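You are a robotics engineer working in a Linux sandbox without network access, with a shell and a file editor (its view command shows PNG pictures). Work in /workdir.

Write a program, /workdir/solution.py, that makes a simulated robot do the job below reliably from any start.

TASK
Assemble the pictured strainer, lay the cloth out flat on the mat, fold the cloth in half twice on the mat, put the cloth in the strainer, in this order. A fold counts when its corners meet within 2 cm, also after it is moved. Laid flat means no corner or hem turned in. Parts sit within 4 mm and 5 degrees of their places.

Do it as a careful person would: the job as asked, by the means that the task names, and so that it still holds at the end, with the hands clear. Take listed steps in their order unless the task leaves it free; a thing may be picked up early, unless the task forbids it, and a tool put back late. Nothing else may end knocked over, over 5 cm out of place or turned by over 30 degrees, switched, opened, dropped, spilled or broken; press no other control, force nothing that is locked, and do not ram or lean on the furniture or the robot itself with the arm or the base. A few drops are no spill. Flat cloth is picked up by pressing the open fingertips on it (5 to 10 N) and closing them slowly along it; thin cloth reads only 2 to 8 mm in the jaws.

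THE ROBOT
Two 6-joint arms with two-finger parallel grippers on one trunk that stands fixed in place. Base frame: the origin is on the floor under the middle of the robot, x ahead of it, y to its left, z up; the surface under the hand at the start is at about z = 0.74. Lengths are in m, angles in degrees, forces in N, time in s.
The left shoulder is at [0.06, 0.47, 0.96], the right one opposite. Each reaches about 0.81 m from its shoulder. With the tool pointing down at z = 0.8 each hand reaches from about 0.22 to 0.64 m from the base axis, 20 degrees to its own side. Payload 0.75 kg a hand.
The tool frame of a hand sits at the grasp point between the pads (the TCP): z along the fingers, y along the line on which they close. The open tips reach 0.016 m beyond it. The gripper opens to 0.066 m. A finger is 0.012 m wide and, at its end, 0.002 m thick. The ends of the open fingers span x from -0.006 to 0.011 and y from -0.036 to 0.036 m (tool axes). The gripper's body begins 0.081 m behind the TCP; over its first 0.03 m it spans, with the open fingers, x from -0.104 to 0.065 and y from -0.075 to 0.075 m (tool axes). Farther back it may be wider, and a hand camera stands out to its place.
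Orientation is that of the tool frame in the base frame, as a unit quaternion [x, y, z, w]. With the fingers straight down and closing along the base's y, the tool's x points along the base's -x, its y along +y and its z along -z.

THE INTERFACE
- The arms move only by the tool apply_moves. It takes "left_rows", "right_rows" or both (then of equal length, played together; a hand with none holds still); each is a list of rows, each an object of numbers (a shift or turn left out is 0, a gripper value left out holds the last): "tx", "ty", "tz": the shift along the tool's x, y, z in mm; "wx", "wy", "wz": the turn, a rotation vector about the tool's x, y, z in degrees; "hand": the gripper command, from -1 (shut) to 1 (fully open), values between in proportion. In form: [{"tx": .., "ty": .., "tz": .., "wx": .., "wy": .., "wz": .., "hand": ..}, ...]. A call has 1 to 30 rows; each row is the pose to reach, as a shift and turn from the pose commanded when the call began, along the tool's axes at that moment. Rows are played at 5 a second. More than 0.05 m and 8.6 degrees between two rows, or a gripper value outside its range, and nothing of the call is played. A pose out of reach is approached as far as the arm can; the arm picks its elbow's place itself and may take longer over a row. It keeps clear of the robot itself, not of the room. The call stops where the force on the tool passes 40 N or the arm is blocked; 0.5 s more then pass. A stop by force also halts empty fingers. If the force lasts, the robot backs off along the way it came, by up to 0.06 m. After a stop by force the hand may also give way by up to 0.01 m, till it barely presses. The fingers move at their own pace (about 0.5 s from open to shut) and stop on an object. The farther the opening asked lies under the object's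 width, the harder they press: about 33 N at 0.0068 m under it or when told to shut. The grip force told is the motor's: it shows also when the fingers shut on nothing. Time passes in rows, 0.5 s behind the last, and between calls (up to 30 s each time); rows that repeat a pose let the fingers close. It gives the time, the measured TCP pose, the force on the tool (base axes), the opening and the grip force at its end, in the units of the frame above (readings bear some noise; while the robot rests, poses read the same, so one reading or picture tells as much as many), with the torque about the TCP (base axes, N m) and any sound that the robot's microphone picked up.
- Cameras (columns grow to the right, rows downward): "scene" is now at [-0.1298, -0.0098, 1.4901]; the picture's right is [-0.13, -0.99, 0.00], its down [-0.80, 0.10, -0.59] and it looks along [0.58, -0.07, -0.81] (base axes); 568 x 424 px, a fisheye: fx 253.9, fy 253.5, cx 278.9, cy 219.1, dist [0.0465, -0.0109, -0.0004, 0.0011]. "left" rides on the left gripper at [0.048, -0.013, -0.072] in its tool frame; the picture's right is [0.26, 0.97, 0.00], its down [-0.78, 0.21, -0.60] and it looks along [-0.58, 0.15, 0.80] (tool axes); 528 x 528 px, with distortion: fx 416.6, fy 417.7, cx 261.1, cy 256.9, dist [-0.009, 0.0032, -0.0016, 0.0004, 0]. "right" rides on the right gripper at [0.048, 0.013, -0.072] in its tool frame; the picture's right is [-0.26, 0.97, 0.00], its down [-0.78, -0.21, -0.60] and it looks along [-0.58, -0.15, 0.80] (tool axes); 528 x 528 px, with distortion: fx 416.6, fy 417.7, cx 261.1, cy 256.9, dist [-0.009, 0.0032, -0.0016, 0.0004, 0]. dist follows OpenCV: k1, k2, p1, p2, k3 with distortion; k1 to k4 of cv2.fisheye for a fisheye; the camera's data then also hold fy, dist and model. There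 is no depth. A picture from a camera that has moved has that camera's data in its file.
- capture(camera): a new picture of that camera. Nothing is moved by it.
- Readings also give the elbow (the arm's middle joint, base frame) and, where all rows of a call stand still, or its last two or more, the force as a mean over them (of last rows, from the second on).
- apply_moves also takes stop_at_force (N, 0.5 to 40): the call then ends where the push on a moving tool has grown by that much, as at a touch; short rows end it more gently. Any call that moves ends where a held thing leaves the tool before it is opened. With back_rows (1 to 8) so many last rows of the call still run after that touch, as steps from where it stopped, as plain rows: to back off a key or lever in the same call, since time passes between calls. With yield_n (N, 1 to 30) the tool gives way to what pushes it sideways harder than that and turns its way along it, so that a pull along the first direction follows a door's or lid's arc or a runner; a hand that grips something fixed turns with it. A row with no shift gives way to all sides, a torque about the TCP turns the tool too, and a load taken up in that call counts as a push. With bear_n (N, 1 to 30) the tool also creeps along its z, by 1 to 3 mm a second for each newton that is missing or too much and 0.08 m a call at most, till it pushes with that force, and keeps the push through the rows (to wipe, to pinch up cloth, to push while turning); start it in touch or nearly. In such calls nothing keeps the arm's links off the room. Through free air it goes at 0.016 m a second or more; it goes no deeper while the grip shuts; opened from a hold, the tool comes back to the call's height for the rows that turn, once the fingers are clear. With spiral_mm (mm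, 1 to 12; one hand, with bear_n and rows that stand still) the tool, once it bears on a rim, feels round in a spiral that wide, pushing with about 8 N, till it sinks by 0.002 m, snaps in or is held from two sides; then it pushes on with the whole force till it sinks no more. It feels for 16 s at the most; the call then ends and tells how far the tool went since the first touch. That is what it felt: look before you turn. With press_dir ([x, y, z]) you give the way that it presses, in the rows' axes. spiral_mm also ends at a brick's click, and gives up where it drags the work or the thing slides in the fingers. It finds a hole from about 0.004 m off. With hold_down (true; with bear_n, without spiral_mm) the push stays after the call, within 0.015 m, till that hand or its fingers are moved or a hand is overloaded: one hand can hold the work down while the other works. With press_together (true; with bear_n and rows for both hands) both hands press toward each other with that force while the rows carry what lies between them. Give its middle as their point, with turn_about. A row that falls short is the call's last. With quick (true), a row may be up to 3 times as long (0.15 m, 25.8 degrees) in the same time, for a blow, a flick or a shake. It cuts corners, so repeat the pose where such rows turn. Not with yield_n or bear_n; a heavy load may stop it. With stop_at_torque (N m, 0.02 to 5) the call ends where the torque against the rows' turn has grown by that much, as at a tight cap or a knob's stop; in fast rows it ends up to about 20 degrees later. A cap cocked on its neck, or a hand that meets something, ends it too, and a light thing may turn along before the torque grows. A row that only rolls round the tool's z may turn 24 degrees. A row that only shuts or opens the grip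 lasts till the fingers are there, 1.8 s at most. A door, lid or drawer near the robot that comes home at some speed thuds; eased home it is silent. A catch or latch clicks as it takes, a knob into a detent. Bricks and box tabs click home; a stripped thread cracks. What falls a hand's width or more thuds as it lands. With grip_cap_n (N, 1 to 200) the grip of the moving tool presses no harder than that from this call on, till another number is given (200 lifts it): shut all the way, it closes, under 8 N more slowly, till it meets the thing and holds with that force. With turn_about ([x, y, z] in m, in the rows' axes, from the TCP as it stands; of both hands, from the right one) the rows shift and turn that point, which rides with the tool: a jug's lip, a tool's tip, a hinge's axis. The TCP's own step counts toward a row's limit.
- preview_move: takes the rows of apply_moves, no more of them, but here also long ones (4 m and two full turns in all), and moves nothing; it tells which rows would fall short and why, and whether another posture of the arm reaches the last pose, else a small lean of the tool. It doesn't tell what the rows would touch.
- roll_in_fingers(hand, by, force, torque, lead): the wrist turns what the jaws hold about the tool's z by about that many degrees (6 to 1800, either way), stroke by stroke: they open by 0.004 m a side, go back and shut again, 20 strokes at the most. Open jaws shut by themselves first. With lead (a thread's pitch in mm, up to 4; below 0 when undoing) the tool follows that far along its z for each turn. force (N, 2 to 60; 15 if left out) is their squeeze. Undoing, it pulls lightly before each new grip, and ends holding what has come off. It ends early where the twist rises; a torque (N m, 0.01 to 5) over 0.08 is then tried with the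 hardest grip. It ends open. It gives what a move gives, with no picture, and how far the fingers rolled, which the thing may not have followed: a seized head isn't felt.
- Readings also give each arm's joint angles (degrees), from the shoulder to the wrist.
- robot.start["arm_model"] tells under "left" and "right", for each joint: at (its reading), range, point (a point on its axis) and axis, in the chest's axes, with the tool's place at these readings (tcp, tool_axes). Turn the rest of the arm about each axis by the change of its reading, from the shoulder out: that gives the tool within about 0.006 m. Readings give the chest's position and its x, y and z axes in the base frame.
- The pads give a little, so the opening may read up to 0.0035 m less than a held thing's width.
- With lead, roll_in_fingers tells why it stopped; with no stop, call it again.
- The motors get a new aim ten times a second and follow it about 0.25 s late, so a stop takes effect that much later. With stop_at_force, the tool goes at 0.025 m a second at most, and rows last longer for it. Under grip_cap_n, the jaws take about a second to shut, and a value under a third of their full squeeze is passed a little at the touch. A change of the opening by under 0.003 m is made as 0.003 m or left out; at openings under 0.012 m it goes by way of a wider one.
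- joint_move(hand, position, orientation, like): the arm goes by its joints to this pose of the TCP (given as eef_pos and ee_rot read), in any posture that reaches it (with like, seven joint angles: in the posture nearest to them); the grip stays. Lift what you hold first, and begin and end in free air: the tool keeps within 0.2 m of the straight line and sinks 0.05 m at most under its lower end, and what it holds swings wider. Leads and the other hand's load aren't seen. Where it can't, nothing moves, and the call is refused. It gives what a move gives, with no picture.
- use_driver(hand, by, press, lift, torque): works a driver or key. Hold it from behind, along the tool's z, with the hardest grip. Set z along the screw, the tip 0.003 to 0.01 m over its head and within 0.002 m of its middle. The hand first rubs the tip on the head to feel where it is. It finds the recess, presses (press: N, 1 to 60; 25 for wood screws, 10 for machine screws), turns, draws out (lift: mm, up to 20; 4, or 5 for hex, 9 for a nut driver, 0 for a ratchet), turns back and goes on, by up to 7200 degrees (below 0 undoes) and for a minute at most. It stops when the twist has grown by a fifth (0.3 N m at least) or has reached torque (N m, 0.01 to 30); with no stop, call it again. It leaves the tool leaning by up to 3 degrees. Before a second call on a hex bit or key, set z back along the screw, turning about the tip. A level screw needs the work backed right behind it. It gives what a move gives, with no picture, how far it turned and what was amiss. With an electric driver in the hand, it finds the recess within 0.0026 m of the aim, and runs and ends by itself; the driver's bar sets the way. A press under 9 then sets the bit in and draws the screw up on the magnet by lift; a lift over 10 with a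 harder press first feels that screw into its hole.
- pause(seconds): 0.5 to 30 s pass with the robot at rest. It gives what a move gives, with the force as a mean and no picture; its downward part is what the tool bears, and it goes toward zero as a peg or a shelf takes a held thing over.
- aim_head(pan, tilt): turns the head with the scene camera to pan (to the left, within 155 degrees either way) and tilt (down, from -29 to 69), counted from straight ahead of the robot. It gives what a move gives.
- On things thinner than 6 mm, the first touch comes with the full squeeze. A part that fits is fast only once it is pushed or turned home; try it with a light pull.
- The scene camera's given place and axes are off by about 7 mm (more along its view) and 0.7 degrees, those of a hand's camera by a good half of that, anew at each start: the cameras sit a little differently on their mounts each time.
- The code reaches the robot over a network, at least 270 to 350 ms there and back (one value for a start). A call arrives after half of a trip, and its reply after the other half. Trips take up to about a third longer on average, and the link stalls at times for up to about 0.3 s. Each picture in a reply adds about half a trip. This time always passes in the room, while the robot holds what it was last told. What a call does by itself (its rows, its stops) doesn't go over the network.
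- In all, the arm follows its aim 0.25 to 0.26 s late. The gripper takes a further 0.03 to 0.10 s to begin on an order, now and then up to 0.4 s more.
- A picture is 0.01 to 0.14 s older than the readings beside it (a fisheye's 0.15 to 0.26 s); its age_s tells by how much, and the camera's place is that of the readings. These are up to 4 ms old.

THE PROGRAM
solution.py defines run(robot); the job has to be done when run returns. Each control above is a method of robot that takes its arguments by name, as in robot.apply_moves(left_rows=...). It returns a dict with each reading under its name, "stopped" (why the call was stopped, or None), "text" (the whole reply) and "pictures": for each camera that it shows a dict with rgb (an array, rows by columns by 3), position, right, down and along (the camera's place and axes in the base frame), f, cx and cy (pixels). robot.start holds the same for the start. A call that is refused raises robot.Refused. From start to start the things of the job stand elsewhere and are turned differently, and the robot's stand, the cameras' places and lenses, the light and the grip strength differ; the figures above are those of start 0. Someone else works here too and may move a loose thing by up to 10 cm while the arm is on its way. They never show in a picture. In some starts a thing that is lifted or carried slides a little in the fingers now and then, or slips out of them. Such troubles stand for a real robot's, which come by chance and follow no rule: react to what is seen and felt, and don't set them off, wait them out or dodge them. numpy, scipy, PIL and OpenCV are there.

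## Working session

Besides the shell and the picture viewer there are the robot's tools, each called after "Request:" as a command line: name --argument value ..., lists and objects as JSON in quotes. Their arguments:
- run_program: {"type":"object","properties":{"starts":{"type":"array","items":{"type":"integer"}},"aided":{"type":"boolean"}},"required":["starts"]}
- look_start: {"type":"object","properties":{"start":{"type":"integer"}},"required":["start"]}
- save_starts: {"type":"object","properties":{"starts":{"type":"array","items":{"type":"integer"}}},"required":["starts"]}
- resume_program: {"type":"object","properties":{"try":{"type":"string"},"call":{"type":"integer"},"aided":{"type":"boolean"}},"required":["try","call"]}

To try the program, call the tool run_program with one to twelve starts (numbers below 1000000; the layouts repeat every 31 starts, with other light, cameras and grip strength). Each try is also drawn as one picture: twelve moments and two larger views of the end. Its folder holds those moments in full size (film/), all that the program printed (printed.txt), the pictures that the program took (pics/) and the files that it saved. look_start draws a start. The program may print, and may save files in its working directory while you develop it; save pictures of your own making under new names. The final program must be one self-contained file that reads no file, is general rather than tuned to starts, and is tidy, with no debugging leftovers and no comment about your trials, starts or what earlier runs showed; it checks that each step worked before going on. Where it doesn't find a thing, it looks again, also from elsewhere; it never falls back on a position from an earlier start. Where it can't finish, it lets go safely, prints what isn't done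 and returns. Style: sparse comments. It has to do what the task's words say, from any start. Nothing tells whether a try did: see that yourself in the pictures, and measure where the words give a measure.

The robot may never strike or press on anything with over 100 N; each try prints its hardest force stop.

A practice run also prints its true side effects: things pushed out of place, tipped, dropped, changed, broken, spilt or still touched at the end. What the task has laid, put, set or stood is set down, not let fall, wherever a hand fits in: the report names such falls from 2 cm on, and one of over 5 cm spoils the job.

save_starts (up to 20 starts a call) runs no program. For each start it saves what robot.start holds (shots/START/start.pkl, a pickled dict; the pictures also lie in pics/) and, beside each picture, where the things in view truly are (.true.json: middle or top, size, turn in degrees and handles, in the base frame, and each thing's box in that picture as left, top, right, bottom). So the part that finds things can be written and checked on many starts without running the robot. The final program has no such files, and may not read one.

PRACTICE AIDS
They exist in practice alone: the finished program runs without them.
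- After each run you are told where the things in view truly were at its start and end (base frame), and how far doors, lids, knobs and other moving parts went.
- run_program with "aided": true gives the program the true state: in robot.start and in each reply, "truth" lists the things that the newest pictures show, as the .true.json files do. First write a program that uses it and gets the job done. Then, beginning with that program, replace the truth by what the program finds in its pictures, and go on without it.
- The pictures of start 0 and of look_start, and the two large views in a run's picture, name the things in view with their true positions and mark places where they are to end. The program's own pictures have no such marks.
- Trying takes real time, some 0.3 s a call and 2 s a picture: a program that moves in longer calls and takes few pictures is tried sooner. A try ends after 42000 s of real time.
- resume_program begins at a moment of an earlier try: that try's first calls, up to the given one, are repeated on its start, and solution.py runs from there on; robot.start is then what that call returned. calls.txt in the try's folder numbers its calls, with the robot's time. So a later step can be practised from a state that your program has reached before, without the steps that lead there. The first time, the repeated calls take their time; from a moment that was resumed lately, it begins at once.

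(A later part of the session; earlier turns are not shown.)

```bash
cd /workdir && cat src/60_cloth_vision.py && python3 sumr.py 037
```

```text
# ---------------------------------------------------------------- seeing the cloth

SIDE = 0.27
TABLE_EDGE = 0.236
STRIPE = 0.035
Corner = collections.namedtuple('Corner', 'place inward angle doubt index')


def stripes(view):
    return ramp(view.red, 0.2, 0.5) * ramp(view.blue, -0.36, -0.26) * ~view.dark


def paleness(view):
    return ramp(view.blue, -0.34, -0.25) * ramp(view.red, -0.07, -0.01) * ramp(view.blue, 0.03, -0.02) * ~view.dark


def linen(view):
    """How much each pixel looks like the cloth. Paper is told from it by being a little bluer."""
    pale = paleness(view)
    plain = (pale > 0.9) & (view.red < 0.1)
    striped = plain & (blur(stripes(view), 3) > 0.02)
    if striped.sum() < 30:
        return pale
    paper = plain & (blur((view.blue - np.median(view.blue[striped]) - 0.036) * plain, 2.5) > 0)
    paper = cv2.morphologyEx(np.uint8(paper), cv2.MORPH_OPEN, disc(2))
    count, labels, stats, _ = cv2.connectedComponentsWithStats(paper)
    sheets = np.isin(labels, np.flatnonzero(stats[:, cv2.CC_STAT_AREA] > 500)) & (paper > 0)
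    return pale * (1 - cv2.dilate(np.uint8(sheets), disc(3)))


def bright(view):
    """Which pixels are about as bright as the cloth: that tells it from the grey floor and the sieve's mesh."""
    light, near = view.light + view.red, blur(stripes(view) * linen(view), 3) > 0.1
    return light > np.percentile(light[near], 60) - 0.5 if near.any() else ~view.dark


def cloth_places(view):
    """Where the scene camera shows bright, faintly striped patches on the table, the likeliest first."""
    plan = Plan([0.51, 0, TABLE + 0.015], 0.28, 0.67, 0.003)
    pale, red, light, seen = plan.map(view, linen(view), view.red, view.light)
    patch = cv2.morphologyEx(np.uint8((pale > 0.5) & (light > np.median(light[seen]) + 0.1)), cv2.MORPH_OPEN, disc(3))
    count, labels, _, middles = cv2.connectedComponentsWithStats(patch)
    lines = ramp(red - cv2.morphologyEx(red, cv2.MORPH_OPEN, disc(3)), 0.03, 0.1) * cv2.erode(patch, disc(2))
    weights = np.bincount(labels.ravel(), lines.ravel(), count)
    return [plan.place(middles[i, ::-1]) for i in np.argsort(-weights)[:2] if weights[i] > 3]


def line_through(points):
    """A point on the line that fits the points, and its direction."""
    line = cv2.fitLine(np.float32(points[:, :2] * 1000), cv2.DIST_HUBER, 2, 0.01, 0.001).ravel().astype(float)
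    return at(line[2:] / 1000, points[0, 2]), at(line[:2], 0)


def crossing(a, b):
    return a[0] + a[1] * np.linalg.lstsq(np.c_[a[1], -b[1]], b[0] - a[0], rcond=None)[0][0]


class Sight:
    """The cloth's footprint as the views show it."""

    def __init__(self, views, centre, half=0.3, step=0.001):
        self.views = views  # DBG
        for view in views:
            hands = cv2.morphologyEx(np.uint8(view.dark), cv2.MORPH_OPEN, disc(6))
            view.hidden = view.hidden | (cv2.dilate(hands, disc(8)) > 0)
        self.plan = plan = Plan(centre + UP * 0.001, half, half, step)
        in_sieve = centre[2] > MAT_TOP + 0.01
        on_table = (plan.points[..., 0] > TABLE_EDGE + 0.008) & ~in_sieve
        likeness = hull(plan, views, paleness if in_sieve else linen) * np.maximum(hull(plan, views, bright), on_table)
        mask = cv2.morphologyEx(np.uint8(blur(likeness, 1) > 0.5), cv2.MORPH_OPEN, disc((0.004 if in_sieve else 0.002) / step))
        mask = cv2.morphologyEx(mask, cv2.MORPH_CLOSE, disc(0.003 / step))
        self.maps = [plan.map(view, stripes(view), view.light) for view in views]
        self.red, seen = np.max([(red * seen, seen) for red, _, seen in self.maps], 0)
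        count, labels = cv2.connectedComponents(mask)
        weights = np.bincount(labels.ravel(), self.red.ravel() * mask.ravel(), count)
        mask = np.uint8((labels == np.argmax(weights)) & (mask > 0))
        contours = cv2.findContours(mask, cv2.RETR_EXTERNAL, cv2.CHAIN_APPROX_NONE)[0]
        self.mask = cv2.drawContours(mask, contours, -1, 1, -1) > 0
        self.outline = plan.place(contours[0][:, 0, ::-1]) if contours else np.zeros((0, 3))
        self.points = plan.points[self.mask]
        self.area = self.mask.sum() * (step / SIDE) ** 2
        self.found = self.area > 0.06 and weights.max() * step ** 2 > 5e-5
        self.middle = (self.points.min(0) + self.points.max(0)) / 2 if self.found else centre
        self.seen = cv2.erode(np.uint8(seen), disc(3), borderValue=0)
        self.whole = self.found and plan.read(self.seen, self.outline).mean() > 0.995
        dbg_sight(self)  # DBG

    def inward(self, p, radius=0.03):
        near = self.points[norm(self.points[:, :2] - p[:2]) < radius]
        return unit(at(near.mean(0) - p, 0))

    def gap(self, p):
        return norm(self.outline[:, :2] - p[:2]).min()

    def walk(self, start, steps):
        return self.outline[(start + np.asarray(steps)) % len(self.outline)]

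    def shading(self, p):
        """How unevenly the cloth round p is lit: little where it lies flat."""
        near = (norm(self.plan.points[..., :2] - p[:2]) < 0.022) & (cv2.erode(np.uint8(self.mask), disc(1)) > 0)
        samples = [light[near & seen & (red < 0.05)] for red, light, seen in self.maps]
        return np.mean([sample.std() for sample in samples if len(sample) > 40] or [0.1])

    def unlike_corner(self, place, inward):
        """How poorly the stripes near place match those of the cloth's corners, which have one beside either hem."""
        along = np.arange(0.006, 0.034, 0.002)[:, None]
        misfits = []
        for u, v in itertools.permutations([spin(45) @ inward, spin(-45) @ inward]):
            stripe = max(self.plan.read(self.red, place + u * along + v * (gap + slope * (along - 0.006))).mean()
                         - abs(gap - STRIPE) / 0.04 - 0.7 * abs(slope)
                         for gap in STRIPE + np.linspace(-0.01, 0.01, 11) for slope in np.linspace(-0.3, 0.3, 7))
            margin = self.plan.read(self.red, place + u * along + v * np.arange(0.003, 0.022, 0.002)[:, None, None]).mean()
            misfits.append(1.8 * (1 - max(stripe, 0)) + 15 * min(margin, 0.1))
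        return min(misfits)

    def corners(self):
        """The convex corners of the outline, those most like a corner of flat cloth first."""
        out, reach = self.outline, 22
        back, ahead = unit(np.roll(out, reach, 0) - out), unit(np.roll(out, -reach, 0) - out)
        sharpness = np.where(self.plan.read(self.mask, out + unit(back + ahead) * 0.006) > 0.5, (back * ahead).sum(1), -1)
        found = []
        for i in np.flatnonzero((sharpness >= maximum_filter1d(sharpness, 2 * reach, mode='wrap')) & (sharpness > -0.7)):
            legs = [self.walk(i, way * np.arange(6, 34)) for way in (1, -1)]
            lines = [line_through(leg) for leg in legs]
            ways = [way * np.sign(way @ (leg[-1] - leg[0])) for (_, way), leg in zip(lines, legs)]
            angle, place = np.degrees(np.arccos(np.clip(ways[0] @ ways[1], -1, 1))), crossing(*lines)
            blunt, inward = min(self.gap(place), 0.015), unit(ways[0] + ways[1])
            place = place if blunt < 0.005 else out[i]
            doubt = (max(angle - 90, 0) / 29 + blunt / 0.03 + min(self.shading(out[i]), 0.1) / 0.042 + self.unlike_corner(place, inward)
                     + 3 * (self.plan.read(self.seen, place[None])[0] < 0.5))
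            found.append(Corner(place, inward, angle, doubt, i))
        return sorted(found, key=lambda corner: corner.doubt)

    def legs(self, corner):
        """The points up to which the outline runs straight from the corner, both ways."""
        for way in (1, -1):
            walk = self.walk(corner.index, way * np.arange(130))
            bows = [np.abs(np.cross(walk[:n] - corner.place, unit(walk[n] - corner.place))[:, 2]).max() for n in range(20, 130)]
            yield walk[19 + np.argmax(np.r_[bows, 1] > 0.005)]

    def off_hem(self, a, b):
        """How far the outline between two corners is from being a straight edge as long as the cloth's side."""
        count = wrap(b.index - a.index, len(self.outline))
        edge = self.walk(a.index, np.arange(abs(count) + 1, dtype=int) * int(np.sign(count)))
        bow = np.abs(np.cross(edge - a.place, unit(b.place - a.place))[:, 2]).max()
        return abs(norm(b.place - a.place) - SIDE) + bow

    def pairs(self):
        """Pairs of corners that may be neighbouring corners of the cloth, with their doubts, the likeliest first."""
        found = [(a.doubt + b.doubt + min(self.off_hem(a, b) / 0.02, 2), a, b) for a, b in itertools.combinations(self.corners, 2)
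                 if 0.14 < norm(a.place - b.place) < SIDE + 0.025]
        return sorted(found, key=lambda pair: pair[0])

    def quad(self):
        """The crossings of four straight lines along the outline: near left, near right, far right and far left."""
        box = np.array([at(p, self.plan.z) for p in cv2.boxPoints(cv2.minAreaRect(np.float32(self.outline[:, :2])))])
        for band in (0.03, 0.012, 0.008):
            lines = []
            for a, b in zip(box, np.roll(box, -1, 0)):
                along, across = ((self.outline - a) @ np.c_[unit(b - a), np.cross(unit(b - a), UP)]).T
                near = self.outline[(np.abs(across) < band) & (np.abs(along - norm(b - a) / 2) < 0.42 * norm(b - a))]
                lines.append(line_through(np.r_[near, [a, b]]))
            box = np.array([crossing(lines[i - 1], lines[i]) for i in range(4)])
        slant = wrap(heading(box[0] + box[1] - box[2] - box[3]), 90)
        return np.array(sorted(box, key=lambda p: (heading(p - box.mean(0)) - slant - 90) % 360))

    def rectangle(self):
        """The quad's corners as the outline has them, its side lengths, and how far the outline strays from it."""
        quad = self.quad()
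        ends = list(zip(quad, np.roll(quad, -1, 0)))
        marks = np.concatenate([np.linspace(a, b, 60) for a, b in ends])
        distances = norm(marks[:, None, :2] - self.outline[None, :, :2])
        stray = max(distances.min(0).max(), distances.min(1).max())
        places = [corner.place for corner in self.corners]
        corners = np.array([min(places + [p], key=lambda q: norm(q - p) or 0.012) for p in quad])
        return corners, np.array([norm(b - a) for a, b in ends]), stray
== runs/037_start0
 => p53 0.27 a0.28
209/362s/p53 open_out Cl off5 P1.8 kite0.41 a0.38 21@0.31 P1.8 str0.356 kite0.53 a0.54 21@0.20 P0.0 P1.6 str0.225 kite0.62 a0.60 83@0.25 P0.0 P2.1 str0.289 => p59 0.51 a0.55
301/544s/p59 lay_by_corners (3.46 near T 0, 11) P2.1/2.1 => p61 0.81 [z 1 1 8 8 s 272 176 272 231] a0.88
321/592s/p61 lay_by_corners (1.42 near T 1, 0) P2.1/5.7 => p63 0.95 [z 1 5 1 15 s 274 271 272 254] a0.98
340/642s/p63 lay_by_corners (1.62 near T 2, 1) P2.3/2.3 => p67 0.98 [z 1 4 13 16 s 275 267 274 259] a1.05
361/692s/p67 square_up D0 -5>0 P0.0/0.0
370/713s/p67 square_up D1 5>12 P0.0/0.0 => p71 1.0 [z 1 1 10 16 s 276 272 276 264] FLAT
389/746s/p72 fold_once P2.1/2.1 => p74 held[-2,-2,11] free[-11,-3,11] z[9,20,12,1] most 278 F1[274 139 282 142]8
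404/786s/p74 turn_strip => p76 held[-3,2,14] free[-5,10,11] z[9,20,11,-3] most 278 F1[136 279 135 281]5
423/826s/p76 fold_again clamp[2.1,3.4] => p81 held[7,-25,-18] free[-2,-1,7] z[3,10,8,26] most 31 F1[137 134 145 142]10
453/876s/p81 pat P0.0 => p83 held[4,-18,-21] free[-1,-1,4] z[2,6,5,26] most 27 F2[136 134 146 141]14 AGAIN => p83 0.27 a0.26 OVERTIME
== runs/037_start4
 => p51 0.28 a0.28
206/336s/p51 open_out Cl off4 P2.2 kite0.42 a0.42 33@0.27 P7.8 str0.300 kite0.47 a0.48 10@0.21 P0.0 P2.0 str0.217 kite0.39 a0.37 28@0.19 P2.9 str0.195 => p57 0.82 [z 1 5 4 1 s 276 230 230 252] a0.87
288/514s/p57 lay_by_corners (1.65 near T 0, 1) STOP:slip P2.2/1.5 => p59 0.98 [z 1 1 4 15 s 277 267 273 256] a1.05
310/563s/p59 square_up D0 -2>0 P0.0/0.0
319/584s/p59 square_up D1 2>0 P0.0/0.0 => p61 0.99 [z 1 1 3 15 s 275 272 273 263]
332/608s/p61 square_up D1 3>10 P0.0/0.0 => p63 1.0 [z 1 1 3 13 s 276 273 274 270] FLAT
348/640s/p64 fold_once P2.0/2.1 => p66 held[2,0,3] free[-4,-2,8] z[8,16,12,9] most 276 F1[274 136 284 141]11
364/681s/p66 turn_strip => p68 held[0,-1,2] free[-3,3,8] z[8,16,9,7] most 276 F1[138 279 136 277]8
384/723s/p68 fold_again clamp[2.2,2.7] => p75 held[-3,-5,-6] free[-2,0,7] z[5,12,17,23] most 20 F1[139 144 135 138]4
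420/785s/p75 pat P0.0 => p77 held[1,-2,-2] free[-2,-1,5] z[4,9,8,10] most 9 F2[141 142 141 138]3 F2[141 142 141 138]3
436/814s/p78 slide => p82 held[-1,-2,-2] free[-1,2,4] z[-2,2,2,4] most 8 F2[138 141 138 143]5
457/847s/p82 lift_into_sieve clamp[65.7,3.6] => p88 held[-1,-6,-1] free[-3,2,3] z[59,62,65,66] most 9 F2[132 112 134 143]10 in sieve 0.0898 0.2362 False
== runs/037_start7
 => p57 0.25 a0.26
242/381s/p57 open_out Cl off4 P2.5 kite0.43 a0.45 24@0.24 P8.3 str0.275 kite0.55 a0.53 16@0.19 P0.0 P0.0 P2.5 str0.200 => p62 0.83 [z 1 1 29 10 s 272 234 208 270] a0.88
312/535s/p62 lay_by_corners (1.49 near T 1, 1) P2.3/2.2 => p66 0.98 [z 3 3 1 20 s 276 275 263 257] a1.04
334/592s/p66 square_up D0 -3>0 P0.0/0.0
344/615s/p66 square_up D1 3>10 P0.0/0.0 => p68 1.0 [z 2 4 1 19 s 277 275 269 261] FLAT
357/640s/p69 fold_once P2.1/2.1 => p71 held[2,2,1] free[-18,-9,20] z[1,21,2,1] most 275 F1[278 140 277 142]6
372/676s/p71 turn_strip => p73 held[1,0,2] free[-11,16,20] z[1,21,-1,-3] most 274 F1[136 276 138 280]3
393/718s/p73 fold_again clamp[2.2,1.7] FALSE => p77 held[2,0,4] free[-13,15,20] z[1,21,1,-3] most 276 F1[135 279 137 280]3
418/757s/p77 turn_strip => p79 held[2,0,4] free[-11,16,20] z[1,21,1,-3] most 274 F1[136 277 139 279]3
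434/786s/p79 fold_again clamp[0.0,2.6] FALSE => p83 held[0,0,6] free[-11,16,20] z[1,21,3,-3] most 272 F1[133 277 140 277]6
459/824s/p83 fold_again clamp[0.0,2.8] FALSE => p87 held[0,0,6] free[-12,16,20] z[1,21,3,-3] most 273 F1[136 279 139 280]4
484/864s/p87 fold_again clamp[2.1,2.7] => p92 held[1,-9,-2] free[-8,8,15] z[1,16,22,24] most 28 F1[137 136 141 145]5
516/916s/p92 pat P0.0 => p94 held[3,-7,-5] free[-5,3,10] z[1,11,14,19] most 21 F2[137 134 143 145]4 F2[137 134 143 145]4
531/945s/p95 slide => p97 held[-6,-3,-7] free[3,5,10] z[-3,7,8,15] most 22 F2[142 143 140 139]7
551/982s/p97 lift_into_sieve clamp[65.9,1.8] FALSE => p101 held[-5,-4,-6] free[3,4,11] z[-3,8,10,16] most 24 F2[141 143 141 139]8
576/1020s/p101 lift_into_sieve clamp[65.9,3.2] => p107 held[-2,-2,-7] free[-18,20,7] z[59,66,63,70] most 36 F2[134 103 147 139]14 in sieve 0.0929 0.2294 False
== runs/037_start8

== runs/037_start10

== runs/037_start12
 => p48 0.26 a0.26
193/302s/p48 open_out Cl off4 P2.2 kite0.31 a0.31 17@0.17 22@0.22 P2.7 str0.267 kite0.27 a0.23 19@0.19 P0.0 P0.0 P2.4 STOP:slip FALSE => p55 0.3 a0.31
261/449s/p55 open_out Cl off63 P2.2 kite0.26 a0.30 35@0.21 19@0.22 P1.9 str0.253 => p59 0.75 [z 2 1 6 3 s 155 275 233 105] a0.82
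301/532s/p59 lay_by_corners (4.41 near T 1, 13) P1.9/1.6 => p61 0.96 [z 1 1 5 13 s 273 260 270 266] a1.03
321/577s/p61 square_up D1 -1>0 P0.0/0.0
329/597s/p61 square_up D0 1>0 P0.0/0.0 => p63 0.98 [z 1 1 1 10 s 276 263 272 270]
341/620s/p63 square_up D0 3>10 P0.0/0.0 => p65 0.96 [z 1 1 1 10 s 275 264 273 272]
353/643s/p65 lay_by_corners (1.52 near T 0, 1) P1.9/2.2 => p67 0.97 [z 1 6 18 9 s 276 257 271 261] a1.07
372/688s/p67 square_up D1 -3>0 P0.0/0.0
381/710s/p67 square_up D0 3>10 P0.0/0.0 => p69 0.99 [z 1 4 12 6 s 277 269 274 271] FLAT
396/737s/p70 fold_once P1.9/2.4 => p72 held[1,7,13] free[-3,6,1] z[9,10,14,1] most 280 F1[273 140 290 141]6 AGAIN => p72 0.49 a0.54 OVERTIME
== runs/037_start13
 => p77 0.25 a0.26
368/603s/p77 open_out Cl off4 P2.5 kite0.4 a0.40 20@0.28 P8.7 str0.310 kite0.5 a0.48 18@0.20 P0.0 P1.7 STOP:slip FALSE => p83 0.56 a0.59
426/728s/p83 lay_by_corners (1.19 near T 9, 1) P2.0/2.0 => p87 0.97 [z 11 9 9 1 s 268 268 269 272] a1.04
450/782s/p87 lay_by_corners (1.60 near T 1, 1) P2.5/8.1 => p89 0.98 [z 8 2 1 15 s 272 276 270 265] a1.05
469/838s/p89 square_up D1 -6>0 P0.0/0.0
476/858s/p89 square_up D0 6>13 P0.0/0.0 => p93 1.0 [z 8 2 1 10 s 275 276 276 273] FLAT
493/888s/p94 fold_once P2.0/7.0 => p96 held[5,4,1] free[1,2,14] z[1,15,3,2] most 278 F1[278 136 284 143]9
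509/930s/p96 turn_strip => p98 held[3,-4,3] free[2,-1,14] z[1,15,0,-3] most 278 F1[140 281 137 279]11
530/974s/p98 fold_again clamp[2.5,2.8] => p103 held[2,-16,-8] free[3,-3,6] z[1,7,13,21] most 24 F1[140 139 143 139]4
562/1028s/p103 pat P0.0 => p105 held[1,-10,-7] free[3,-3,5] z[1,6,11,18] most 18 F2[140 139 143 139]4 F2[140 139 143 139]4
577/1057s/p106 slide => p110 held[-8,2,-8] free[-5,-1,4] z[-3,1,4,12] most 16 F2[140 140 138 142]4
597/1092s/p110 lift_into_sieve clamp[66.1,3.9] => p118 held[-1,-3,-6] free[0,-7,1] z[59,60,62,68] most 15 F2[119 108 141 136]14 in sieve 0.0915 0.2124 False
== runs/037_start15
 => p50 0.32 a0.34
194/336s/p50 open_out Cl off4 P2.7 kite0.29 a0.31 42@0.22 P2.3 str0.282 kite0.55 a0.51 18@0.19 P1.5 str0.222 => p55 0.8 [z 3 1 20 1 s 273 253 246 191] a0.85
257/474s/p55 lay_by_corners (1.30 near T 2, 1) P2.3/2.3 => p57 0.97 [z 3 11 15 14 s 274 260 270 261] a1.04
276/520s/p57 square_up D0 -1>0 P0.0/0.0
285/541s/p57 square_up D1 1>0 P0.0/0.0 => p61 0.97 [z 3 12 14 13 s 274 264 272 270] FLAT
304/576s/p62 fold_once P2.7/2.3 => p64 held[-9,-3,21] free[-1,-7,13] z[1,14,22,1] most 279 F1[274 137 284 137]8
321/614s/p64 turn_strip => p66 held[-6,8,22] free[-7,0,14] z[1,15,19,-3] most 280 F1[130 281 133 282]14
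341/657s/p66 fold_again clamp[2.3,0.0] FALSE => p70 held[-1,14,25] free[-7,1,14] z[1,15,22,-3] most 275 F1[134 281 135 276]5
366/698s/p70 turn_strip => p72 held[0,13,24] free[-7,1,13] z[2,15,21,-3] most 274 F1[132 279 134 278]10
381/726s/p72 fold_again clamp[2.3,0.0] FALSE => p76 held[-1,12,23] free[-7,1,13] z[2,15,20,-3] most 275 F1[136 280 135 280]6
406/766s/p76 fold_again clamp[2.7,0.0] FALSE => p80 held[0,13,23] free[-7,1,13] z[2,15,20,-3] most 275 F1[136 280 134 281]6
431/807s/p80 fold_again clamp[2.7,0.0] FALSE => p84 held[-2,12,23] free[-7,1,13] z[2,15,20,-3] most 276 F1[132 281 133 278]10
456/848s/p84 fold_again clamp[2.3,2.3] => p89 held[-75,69,-14] free[-6,0,14] z[1,15,5,19] most 124
487/901s/p89 pat P0.0 => p91 held[-79,69,-14] free[-6,1,14] z[1,15,5,19] most 124 F2[139 137 131 142]5 F2[139 137 131 142]5
500/930s/p92 slide => p94 held[98,43,-8] free[1,6,13] z[-3,10,6,14] most 124 F2[142 136 141 143]6
518/961s/p94 lift_into_sieve clamp[65.7,3.4] => p102 held[101,30,-2] free[0,6,14] z[59,73,74,76] most 137 F2[155 133 137 147]8 in sieve 0.0996 0.2809 False
```

```bash
cd /workdir && cat src/20_arm.py
```

```text
# ---------------------------------------------------------------- arms

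JOINTS = [0, 1, 3, 4, 5, 6]
FULL_OPEN = 0.066
TIP = 0.016
# The soft joints: spring rates, sag per N m of gravity torque and half the friction band.
STIFFNESS = np.array([43.0, 265.0, 227.0, 10.4, 37.0, 10.4])
SAG = np.radians([0.0, 0.19, 0.22, 1.6, 0.6, 0.0])
BAND = np.radians([0.22, 0.58, 0.35, 0.08, 0.05, 0.2])
# Spread of the unknown errors: the arm's base pose, the joints' zeros and the camera's mount.
ERROR_SPREAD = np.r_[[0.005] * 3, [0.01] * 3, [0.015] * 3, [0.05] * 3, [0.003] * 3, [0.005] * 3]
SAFE_HEIGHT = 0.87
TRUNK = [(0.171, 0.6, 0.85), (0.15, 0.19, 0.97)]
FOREARM_RADIUS = 0.03
HAND = Shape([[(-8, -22, -30), (8, 22, 0)], [(-18, -46, -81), (18, 46, -30)], [(-35, -76, -102), (35, 76, -76)],
              [(-122, -25, -150), (0, 25, -100)], [(30, -27, -100), (65, 27, -66)], [(-35, -35, -230), (35, 35, -100)]],
             None, spacing=15)
HAND_CORNERS = np.array([corner for box in HAND.boxes for corner in itertools.product(*box.T)])


def tips(T):
    return apply(T, [0, 0, TIP])


def hand_gap(A, B):
    return min(HAND.distance(A, apply(B, HAND.points)), HAND.distance(B, apply(A, HAND.points)))


def arm_gap(joints):
    """The least distance between the two arms' hands and forearms at these joint angles."""
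    hands = [arm.tool(q) for arm, q in joints.items()]
    forearms = [np.linspace(*arm.chain(q)[1][[2, 4]], 20) for arm, q in joints.items()]
    return min(hand_gap(*hands), *(HAND.distance(T, line) - FOREARM_RADIUS for T, line in zip(hands, forearms[::-1])))


class Arm:
    """Kinematics, calibration and command state of one arm. Joint angles are as the motors read them."""

    def __init__(self, name, start):
        model = start['arm_model'][name]
        chest = np.array(start['chest position'])
        self.name = name
        self.side = 1 if name == 'left' else -1
        self.home = np.radians(model['at'])[JOINTS]
        self.limits = np.radians(model['range'])[JOINTS]
        self.points = np.array(model['point'])[JOINTS] + chest
        self.axes = unit(np.array(model['axis'])[JOINTS])
        self.tcp = pose(np.array(model['tcp']) + chest, orthonormal(np.array(model['tool_axes']).T))
        self.shoulder = self.points[1]
        camera = View(start['pictures'][name], 1)
        self.given_mount, self.lens = inverse(self.tcp) @ camera.given, (camera.f, camera.c)
        self.set_errors(np.zeros(18))
        self.q = self.goal = self.aim = self.home.copy()
        self.lost = True
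        self.way = np.zeros(6)
        self.bias = np.zeros(6)
        self.width = start[name + '_width']
        self.balance = np.ones(3)
        self.fingers = None

    def set_errors(self, errors):
        self.base = nudged(pose(self.shoulder), errors[:6]) @ pose(-self.shoulder)
        self.zeros = errors[6:12]
        self.mount = nudged(self.given_mount, errors[12:])

    def chain(self, q):
        R, t = np.eye(3), np.zeros(3)
        points, axes = np.empty((6, 3)), np.empty((6, 3))
        for i in range(6):
            points[i], axes[i] = R @ self.points[i] + t, R @ self.axes[i]
            Q = turn(axes[i] * (q[i] - self.home[i]))
            R, t = Q @ R, Q @ (t - points[i]) + points[i]
        return pose(t, R) @ self.tcp, points, axes

    def jacobian(self, q):
        T, points, axes = self.chain(q)
        return T, np.r_[np.cross(axes, T[:3, 3] - points).T, axes.T]

    def solve(self, target, q):
        """Joint angles that put the nominal chain at the target, or None."""
        for _ in range(30):
            T, J = self.jacobian(q)
            error = difference(target, T)
            if np.abs(error).max() < 2e-5:
                return q
            step = np.linalg.solve(J.T @ J + 1e-6 * np.eye(6), J.T @ error)
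            q = q + step * min(1, 0.6 / np.abs(step).max())
        return None

    def tool(self, q=None):
        """Where the tool truly is."""
        return self.base @ self.chain((self.q if q is None else q) + self.zeros)[0]

    def reach(self, T, near=None, margin=3.0):
        """Joint angles for a true tool pose, elbow up and clear of the trunk, limits and singularities, or None."""
        target = inverse(self.base) @ T
        wrist = apply(target, [0, 0, -norm(self.points[4] - self.tcp[:3, 3])])
        if (np.abs(wrist) < [0.18, 0.25, 1.09]).all():
            return None
        wrist = wrist - self.shoulder
        if norm(wrist) > norm(self.points[2] - self.shoulder) + norm(self.points[4] - self.points[2]):
            return None
        if near is None:
            q = np.radians([heading(wrist) * self.axes[0, 2], 20, 95, 0, 50, 0])
            seed, _, axes = self.chain(q)
            q[5] = difference(target, seed)[3:] @ axes[5]
        else:
            q = near + self.zeros
        q = self.solve(target, q)
        if q is None:
            return None
        q = wrap(q, 2 * np.pi) - self.zeros
        low = np.maximum(self.limits[:, 0], np.radians([-180, -180, 22, -130, 8, -180]))
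        high = np.minimum(self.limits[:, 1], np.radians([180, 180, 165, 130, 180, 180]))
        if not np.all((q > low + np.radians(margin)) & (q < high - np.radians(margin))):
            return None
        hand = np.abs(apply(self.chain(q)[0], HAND_CORNERS))
        return None if any((hand < np.add(box, 0.001 * margin)).all(1).any() for box in TRUNK) else q

    def command(self, q, force):
        """The joint command that brings the arm to q against gravity and friction, and pushes with force."""
        T, points, axes = self.chain(q)
        masses = [((points[1] + points[2]) / 2, 0.8, 1), ((points[2] + points[4]) / 2, 0.7, 2),
                  (points[4] + 0.09 * T[:3, 2], 0.6, 5)]
        gravity = sum((np.cross(p - points, -9.8 * m * UP) * axes).sum(1) * (np.arange(6) <= last)
                      for p, m, last in masses)
        torque = np.cross(axes, T[:3, 3] - points) @ force
        return q - SAG * gravity + BAND * self.way + self.bias + torque / STIFFNESS

    def read(self, reply):
        q = np.radians(reply[self.name + '_joint angles'])[JOINTS]
        T, J = self.jacobian(q)
        error = np.array(reply[self.name + '_eef_pos']) - T[:3, 3]
        self.q = q + J[:3].T @ np.linalg.solve(J[:3] @ J[:3].T + 0.01 * np.eye(3), error)
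        self.width = reply[self.name + '_width']

    def bearing(self, p):
        return heading(np.asarray(p)[:2] - self.shoulder[:2])

    def drawn_in(self, T, distance):
        return shifted(T, -toward(self.bearing(T[:3, 3])) * distance)

    def leaned_out(self, R, p, degrees):
        return turn(np.cross(toward(self.bearing(p)), UP) * np.radians(degrees)) @ R

    def viewpoint(self, target, R, distance, pixel_row=-0.2):
        """The tool pose from which the hand camera sees the target, a little off the fingers' side of the picture."""
        ray = R @ self.mount[:3, :3] @ unit([0, pixel_row, 1])
        return pose(target - ray * distance - R @ self.mount[:3, 3], R)


class Rig:
    """The robot: both arms, in true poses, and the cameras."""

    def __init__(self, robot):
        self.robot = robot
        self.left, self.right = self.arms = Arm('left', robot.start), Arm('right', robot.start)
        self.scene_error = np.zeros(6)
        self.scene_balance = np.ones(3)
        self.stopped = None
        self.holding = []

    def other(self, arm):
        return self.right if arm is self.left else self.left

    def take(self, reply):
        for arm in self.arms:
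            arm.read(reply)
        self.stopped = reply['stopped'] or next((line for line in reply['text'].splitlines() if 'out of reach' in line), None)

    def look(self, arm=None):
        """A picture of the arm's hand camera, or of the scene camera."""
        name = arm.name if arm else 'scene'
        picture = self.robot.capture(camera=name)['pictures'][name]
        if arm is None:
            view = View(picture, self.scene_balance)
            view.T = nudged(view.given, self.scene_error)
        else:
            view = View(picture, arm.balance, arm.fingers)
            q = arm.solve(view.given @ inverse(arm.given_mount), arm.q)
            view.q = arm.q = arm.q if q is None else q
            view.T = arm.tool() @ arm.mount
        view.arm = arm
        dbg_view(view)  # DBG
        return view

    def rise(self, arm, height, width=None):
        """Straight up, drawing in toward the shoulder if the arm would not reach."""
        T = arm.tool(arm.goal)
        for inward in np.arange(0, 0.2, 0.01):
            goal = arm.drawn_in(shifted(T, UP * height), inward)
            if arm.reach(goal, arm.goal) is not None:
                return self.move(arm, goal, step=0.025, width=width)

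    def vantage(self, arm, target, yaw, lean, distance, pixel_row):
        """The reachable pose nearest to the wanted one from which the hand camera sees the target, or None."""
        for extra in (0, 4, 8, 12, 16, 20, 24, 28, 32, 36, 40, 45, 50, -8, -16, -24):
            R = arm.leaned_out(tool_down(yaw, lean), target, extra)
            T = arm.viewpoint(target, R, distance + 0.002 * max(extra, 0), pixel_row)
            if T[2, 3] > SAFE_HEIGHT and arm.reach(T, margin=4) is not None and self.way({arm: T}):
                return T

    def look_at(self, arm, target, yaw, lean, distance, pixel_row=-0.1):
        """A list with the picture from that vantage, if there is one."""
        T = self.vantage(arm, target, yaw, lean, distance, pixel_row)
        if T is None:
            return []
        self.go({arm: T})
        return [self.look(arm)]

    def rest(self, seconds):
        self.take(self.robot.pause(seconds=seconds))

    def sync(self, arm, q):
        """Go to q by a joint move, after which the commanded pose is known."""
        arm.way, arm.bias = np.sign(q - arm.q), np.zeros(6)
        aim = arm.command(q, np.zeros(3))
        T = arm.chain(aim)[0]
        with contextlib.suppress(self.robot.Refused):
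            self.take(self.robot.joint_move(hand=arm.name, position=T[:3, 3].tolist(),
                                            orientation=Rotation.from_matrix(T[:3, :3]).as_quat().tolist(),
                                            like=np.insert(np.degrees(aim), 2, 0.0).tolist()))
            arm.goal, arm.aim, arm.lost = q, aim, False

    def play(self, paths, widths=None, forces=None, **options):
        """Follow joint paths of equal length. Widths and forces may be given per arm, as one value or one per row."""
        count = len(next(iter(paths.values())))
        aims, grips = {}, {}
        for arm, path in paths.items():
            push = np.broadcast_to((forces or {}).get(arm, np.zeros(3)), (count, 3))
            aims[arm] = [arm.aim]
            for before, q, force in zip([arm.goal] + list(path), path, push):
                arm.way = np.where(np.abs(q - before) > np.radians(0.03), np.sign(q - before), arm.way)
                aims[arm].append(arm.command(q, force))
            if (widths or {}).get(arm) is not None:
                grips[arm] = np.broadcast_to(widths[arm], count)
            arm.goal = path[-1]
        rows = []
        for i in range(count):
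            steps = [difference(arm.chain(a[i + 1])[0], arm.chain(a[i])[0]) for arm, a in aims.items()]
            parts = int(max(max(norm(s[:3]) / 0.048, np.degrees(norm(s[3:])) / 8.3) for s in steps)) + 1
            rows += [(i, {arm: a[i] + (a[i + 1] - a[i]) * k / parts for arm, a in aims.items()})
                     for k in range(1, parts + 1)]
        for first in range(0, len(rows), 30):
            batch = rows[first:first + 30]
            call = {arm.name + '_rows': [self.row(arm, row[arm], grips[arm][i] if arm in grips else None)
                                         for i, row in batch] for arm in paths}
            self.take(self.robot.apply_moves(**call, **options))
            for arm in paths:
                arm.aim = batch[-1][1][arm]
            dbg_play(self, paths, forces, first + 30 >= len(rows))  # DBG
            if self.stopped:
                for arm in paths:
                    arm.goal, arm.lost, arm.bias = arm.q, True, np.zeros(6)
                    arm.aim = arm.command(arm.q, np.zeros(3))
                return False
        return True

    @staticmethod
    def row(arm, aim, width):
        step = inverse(arm.chain(arm.aim)[0]) @ arm.chain(aim)[0]
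        values = np.r_[step[:3, 3] * 1000, np.degrees(rotvec(step[:3, :3]))]
        row = dict(zip(('tx', 'ty', 'tz', 'wx', 'wy', 'wz'), values.tolist()))
        if width is not None:
            row['hand'] = float(np.clip(2 * width / FULL_OPEN - 1, -1, 1))
        return row

    @staticmethod
    def lines(routes, step, begin=None):
        """Joint paths along straight lines through each arm's poses, all arms passing them together."""
        paths = {arm: [begin[arm] if begin else arm.goal] for arm in routes}
        for leg in zip(*routes.values()):
            starts = [arm.tool(paths[arm][-1]) for arm in routes]
            moves = [difference(T, S) for T, S in zip(leg, starts)]
            count = int(max(max(norm(m[:3]) / step, np.degrees(norm(m[3:])) / 7) for m in moves)) + 1
            for arm, S, m in zip(routes, starts, moves):
                for k in range(1, count + 1):
                    T = nudged(S, m * k / count)
                    detours = (D for d in np.arange(0, 0.08, 0.003) for D in (arm.drawn_in(T, d), shifted(T, [d / 2, 0, 0])))
                    q = next((q for q in (arm.reach(D, paths[arm][-1], margin=0) for D in detours) if q is not None), None)
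                    if q is None or np.abs(q - paths[arm][-1]).max() > 1:
                        raise Failed(f'the {arm.name} arm does not reach its way')
                    paths[arm].append(q)
        return {arm: path[1:] for arm, path in paths.items()}

    def follow(self, routes, step=0.035, **options):
        for arm, route in routes.items():
            arm.bias = arm.bias * np.exp(-norm(route[-1][:3, 3] - arm.tool(arm.goal)[:3, 3]) / 0.1)
        return self.play(self.lines(routes, step), **options)

    def move(self, arm, *poses, step=0.035, width=None, force=np.zeros(3), **options):
        return self.follow({arm: poses}, step, widths={arm: width}, forces={arm: force}, **options)

    def travel(self, goals, widths=None):
        """Free moves by the joints, for hands that are above the things on the table."""
        paths = {}
        for arm, T in goals.items():
            q = arm.reach(T, margin=0)
            if q is None:
                raise Failed(f'the {arm.name} arm does not reach its goal')
            if arm.lost:
                self.sync(arm, arm.q)
            paths[arm], arm.bias = q, np.zeros(6)
        count = 1
        for arm, q in paths.items():
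            marks = [arm.tool(arm.goal + (q - arm.goal) * t) for t in np.linspace(0, 1, 9)]
            moves = np.array([difference(b, a) for a, b in zip(marks, marks[1:])])
            count = max(count, int(8 * max(norm(moves[:, :3]).max() / 0.044, np.degrees(norm(moves[:, 3:]).max()) / 7.8)) + 1)
        return self.play({arm: np.linspace(arm.goal, q, count + 1)[1:] for arm, q in paths.items()},
                         widths if isinstance(widths, dict) else dict.fromkeys(paths, widths))

    def way(self, goals):
        """Stages of free moves to the goals in which the arms keep apart, or None."""
        def apart(stages):
            joints = [{arm: arm.goal for arm in self.arms}]
            for stage in stages:
                joints.append(joints[-1] | {arm: arm.reach(T, margin=0) for arm, T in stage.items()})
            return all(q is not None for qs in joints for q in qs.values()) and all(
                arm_gap({arm: a[arm] + (b[arm] - a[arm]) * t for arm in a}) > least
                for a, b in zip(joints, joints[1:]) for t in np.linspace(0.1, 1, 12))

        least = min(0.008, arm_gap({arm: arm.goal for arm in self.arms}))
        free = [arm for arm in self.arms if arm not in self.holding]
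        back = {arm: shifted(arm.tool(arm.goal), [0, 0.09 * arm.side, 0.01]) for arm in free}
        short = {arm: shifted(T, [0, 0.09 * arm.side, 0.01]) for arm, T in goals.items()}
        parked = {arm: self.parked(arm) for arm in free}
        ways = [[goals], [short, goals], [back, goals], [back, short, goals], [parked, goals], [back, parked, goals],
                [parked, short, goals]]
        return next(filter(apart, ways), None)

    def go(self, goals, widths=FULL_OPEN):
        """Free moves at a safe height; a free arm makes room."""
        for _ in range(3):
            for arm in self.arms:
                if arm not in self.holding and tips(arm.tool())[2] < SAFE_HEIGHT - 0.025:
                    self.rise(arm, SAFE_HEIGHT - tips(arm.tool(arm.goal))[2])
            way = self.way(goals)
            dbg('NO WAY') if not way else None  # DBG
            if way and all(self.travel(stage, widths) for stage in way):
                return
            for arm in set(self.arms) - set(self.holding):
                with contextlib.suppress(Failed):
                    self.move(arm, shifted(arm.tool(arm.goal), [0, 0.05 * arm.side, 0]))
        raise Failed('the hands are in each other\'s way')

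    def settle(self, arms, tolerance=0.001, turn_tolerance=0.5, tries=4):
        """Correct what sag and friction have left between the arms and their goals."""
        for _ in range(tries):
            off = [arm for arm in arms if not self.arrived(arm, tolerance, turn_tolerance)]
            if not off:
                return True
            for arm in off:
                error = arm.goal - arm.q
                error[np.abs(error) < np.radians([0.05, 0.05, 0.05, 0.12, 0.08, 0.25])] = 0
                arm.way = np.where(error * arm.way > 0, arm.way, np.where(error == 0, arm.way, np.sign(error) * 0.9))
                arm.bias = arm.bias + 0.7 * np.clip(error, -0.04, 0.04)
            self.play({arm: [arm.goal] for arm in off})
        return all(self.arrived(arm, tolerance, turn_tolerance) for arm in arms)

    @staticmethod
    def arrived(arm, tolerance, turn_tolerance):
        error = difference(arm.tool(arm.goal), arm.tool())
        return norm(error[:3]) < tolerance and np.degrees(norm(error[3:])) < turn_tolerance

    def grip(self, arms, width, force=np.zeros(3), **options):
        return self.play({arm: [arm.goal] for arm in arms}, {arm: width for arm in arms},
                         {arm: force for arm in arms}, **options)

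    @staticmethod
    def parked(arm):
        return pose([0.34, 0.56 * arm.side, 0.98], tool_down(0))

    def park(self, *arms):
        away = [arm for arm in arms or self.arms if norm(difference(arm.tool(), self.parked(arm))) > 0.05 or arm.width < 0.06]
        if away:
            self.go({arm: self.parked(arm) for arm in away})
```

```bash
cd /workdir && grep -l -i "table's.*edge\|TABLE_EDGE" -r src_v0* exp | head -30; ls exp runs | tr '\n' ' ' | cut -c1-2500; cat dry8.py
```

```text
src_v023/75_steps.py
src_v024/75_steps.py
src_v025/75_steps.py
src_v026/75_steps.py
src_v033/60_cloth_vision.py
src_v033/75_steps.py
src_v034/75_spread.py
src_v034/60_cloth_vision.py
src_v036/75_spread.py
src_v036/60_cloth_vision.py
src_v037/75_spread.py
src_v037/60_cloth_vision.py
exp: common.py e1.py e10.py e11.py e12.py e13.py e2.py e3.py e4.py e5.py e6.py e7.py e8.py e9.py edge.py mat.py mat_032.py mat_033.py p1.py r1.py r2.py r3.py r4.py two.py zed.py  runs: 002_start0 003_start0 004_start1 004_start2 004_start3 004_start5 005_start0 005_start1 005_start4 006_start0 006_start4 007_start0 007_start1 007_start4 007_start9 008_start0 008_start1 008_start10 008_start11 008_start2 008_start3 008_start4 008_start5 008_start6 008_start7 008_start8 008_start9 009_start0 009_start1 009_start10 009_start11 009_start2 009_start3 009_start4 009_start5 009_start6 009_start7 009_start8 009_start9 010_start6 011_start4 012_start6 013_start6 014_start4 015_start6 016_start4 017_start0 017_start1 017_start10 017_start11 017_start2 017_start3 017_start4 017_start5 017_start6 017_start7 017_start8 017_start9 018_start0 018_start1 018_start10 018_start11 018_start2 018_start3 018_start4 018_start5 018_start6 018_start7 018_start8 018_start9 019_start0 019_start1 019_start10 019_start11 019_start2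 019_start3 019_start4 019_start5 019_start6 019_start7 019_start8 019_start9 020_start0 020_start1 020_start10 020_start11 020_start12 020_start2 020_start3 020_start4 020_start5 020_start6 020_start7 020_start9 021_start0 021_start1 021_start2 021_start3 021_start4 021_start5 021_start6 021_start7 021_start8 021_start9 022_start9 023_start0 023_start1 023_start2 023_start3 023_start4 023_start5 023_start6 023_start7 023_start8 023_start9 024_start0 024_start1 024_start10 024_start11 024_start2 024_start4 024_start5 024_start6 024_start7 024_start8 025_start0 025_start1 025_start10 025_start11 025_start2 025_start3 025_start4 025_start5 025_start6 025_start7 026_start0 026_start10 026_start11 026_start2 026_start3 026_start4 026_start6 026_start7 026_start8 026_start9 027_start0 027_start1 027_start10 027_start11 027_start3 027_start4 027_start5 027_start7 027_start8 027_start9 028_start0 029_start0 030_start0 030_start1 030_start2 030_start3 030_start4 030_start5 030_start6 030_start7 030_start8 030_start9 031_start1 031_start10 031_start11 031_start3 031_start4 031_start5 031_start6 031_start7 031_start8 031_start9 032_start10 032_start11 032_start2 032_start3 032_start4 032_start5 032_start6 032_start7 032_start8 032_start9 033_start0 033_start10 033_start2 033_start3 033_start4 033_start5 033_start6 033_start7 033_start8 033_start9 034_start0 034_start1 034_start12 034_start13 034_start15 034_start2 034_start3 034_start4 034_start5 034_start9 035_start
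from dry3 import *
mys=[float(a) for a in sys.argv[1:] if a[-1].isdigit() and a[0] in '-0'] or (-0.05,0,0.05,0.1); names=[a for a in sys.argv[1:] if a[0].isalpha()]
for my in mys:
    w=setup(my); p=w.place; nxt=[None]; m.Sight=lambda *a,**k:nxt[0]
    def corner(k):
        def f():
            way=np.array([0,1.,0]); sd=np.cross(m.UP,way); tip=np.array([0.42,min(my,-.01)+k,0])
            kite=made([q[:2] for q in(tip,tip+(way+sd)*.08,tip+way*.3,tip+(way-sd)*.08)])
            tri=made([(p[0]+.05,p[1]+.17),(p[0]-.15,p[1]+0.0),(p[0]+.05,p[1]-.17)]); flat=made(rect(p,.135,.135,2)); seq=iter([kite,kite,tri,flat,flat])
            m.Sight=lambda *a,**k:next(seq)
            w.look(np.array([0.6,my+0.33,0.74])); return w.open_out(made([(0.68,my+0.38),(0.58,my+0.39),(0.55,my+0.3),(0.57,my+0.25),(0.6,my+0.23),(0.66,my+0.27)]).corners,False)
        return f
    def hem(poly,k=0):
        s=made(poly); w.look(s.middle); return w.lay_by_corners(s,[q for q in s.pairs() if not k or (q[1].place+q[2].place)[0]*k>2*k*s.middle[0]+.1][:3],m.HEM_GRIPS[0])
    def sq(k):
        def f():
            q=np.array(rect(p,.135,.135,2)); q[2:,1]+=0.02*(1-2*k); w.look(p); return w.square_up(made(q),k)
        return f
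    strip=p-m.AWAY*.03
    s0=made(rect(strip,.069,.137,1)); shift,swing=w.strip_errors(s0.quad()); c=strip+shift
    s1=lambda d=(0,0,0),a=0:made(rect(c+d,.137,.069,m.STRIP_HEADING+a))
    pk=lambda c,a:made(rect(c,.069,.069,a)); c2=c+m.toward(m.STRIP_HEADING)*.068
    c3=m.at([w.edge_x(my+.035)-.038+.0814,my+.035],m.MAT_TOP)
    steps=dict(corner=corner(0),tri=lambda:hem([(0.30,my+0.2),(0.30,my-0.12),(0.385,my-0.173),(0.53,my+0.057)]),far=lambda:hem(rect(p,.135,.135),1),near=lambda:hem(rect(p,.135,.135),-1),
        sq0=sq(0),sq1=sq(1),
        **{f'onmat_{i}':(lambda d=d:(w.look(p),w.draw_on_mat(made(rect(p+d,.136,.136,4))))[1]) for i,d in enumerate([(-.04,0,0),(0,.04,0),(0,-.04,0),(.04,0,0)])},
        one=lambda:(w.look(p),w.fold_once(made(rect(p,.136,.136,2)),strip))[1],
        turn=lambda:(w.look(strip,.17),w.turn_strip(s0))[1],
        turn_2=lambda:(w.look(strip,.17),w.turn_strip(made(rect(strip+[.012,.01,0],.069,.137,-4))))[1],
        turn_3=lambda:(w.look(strip,.17),w.turn_strip(made(rect(strip-[.012,.01,0],.069,.137,5))))[1],
        turn_b=lambda:(w.look(c,.17),w.turn_strip(s1((.012,0,0),6)))[1],
        two=lambda:(w.look(c,.17),w.fold_again(s1(),.002))[1],
        two_l=lambda:(w.look(c,.17),w.fold_again(s1((.005,.011,0),3.5),.002))[1],
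        two_r=lambda:(w.look(c,.17),w.fold_again(s1((-.005,-.011,0),-3.5),.002))[1],
        two_r2=lambda:(w.look(c,.17),w.fold_again(s1((-.005,-.011,0),3.5),.002))[1],
        two_back=lambda:(w.look(c,.17),w.fold_again(s1(),.004))[1],
        pat=lambda:(w.look(c2,.12),w.pat(pk(c2,6)))[1],
        slide=lambda:(w.look(c2,.12),w.slide(c2,c3,-108))[1],slide_b=lambda:(w.look(c3,.12),w.slide(c3+[.01,0,0],c3,8))[1],
        stow=lambda:(w.look(c3,.12),w.lift_into_sieve(pk(c3,-12),.003))[1],stow_l=lambda:(w.look(c3,.12),w.lift_into_sieve(pk(c3+[0,.019,0],-6),.003))[1],
        stow_r=lambda:(w.look(c3,.12),w.lift_into_sieve(pk(c3-[0,.019,0],-18),.003))[1],
        look=lambda:w.look(w.sieve[:3,3],.12) and True)
    for name,f in steps.items():
        if names and name not in names and name.split('_')[0] not in names: continue
        m.Sight=lambda *a,**k:None; TAUT[0]=0.33; rows[0]=0; worst.clear(); t=time.time(); m.dbg('=====',my,name)
        try: r=f()
        except m.Failed as e: r='FAILED '+str(e); m.dbg(traceback.format_exc()); w.rig.holding=[]
        if w.rig.holding: w.put_down()
        print(my,name,r if isinstance(r,(bool,str)) else '-','rows',rows[0],'cpu %.1f'%(time.time()-t),{k:round(float(v),3) for k,v in worst.items()},flush=True)
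```

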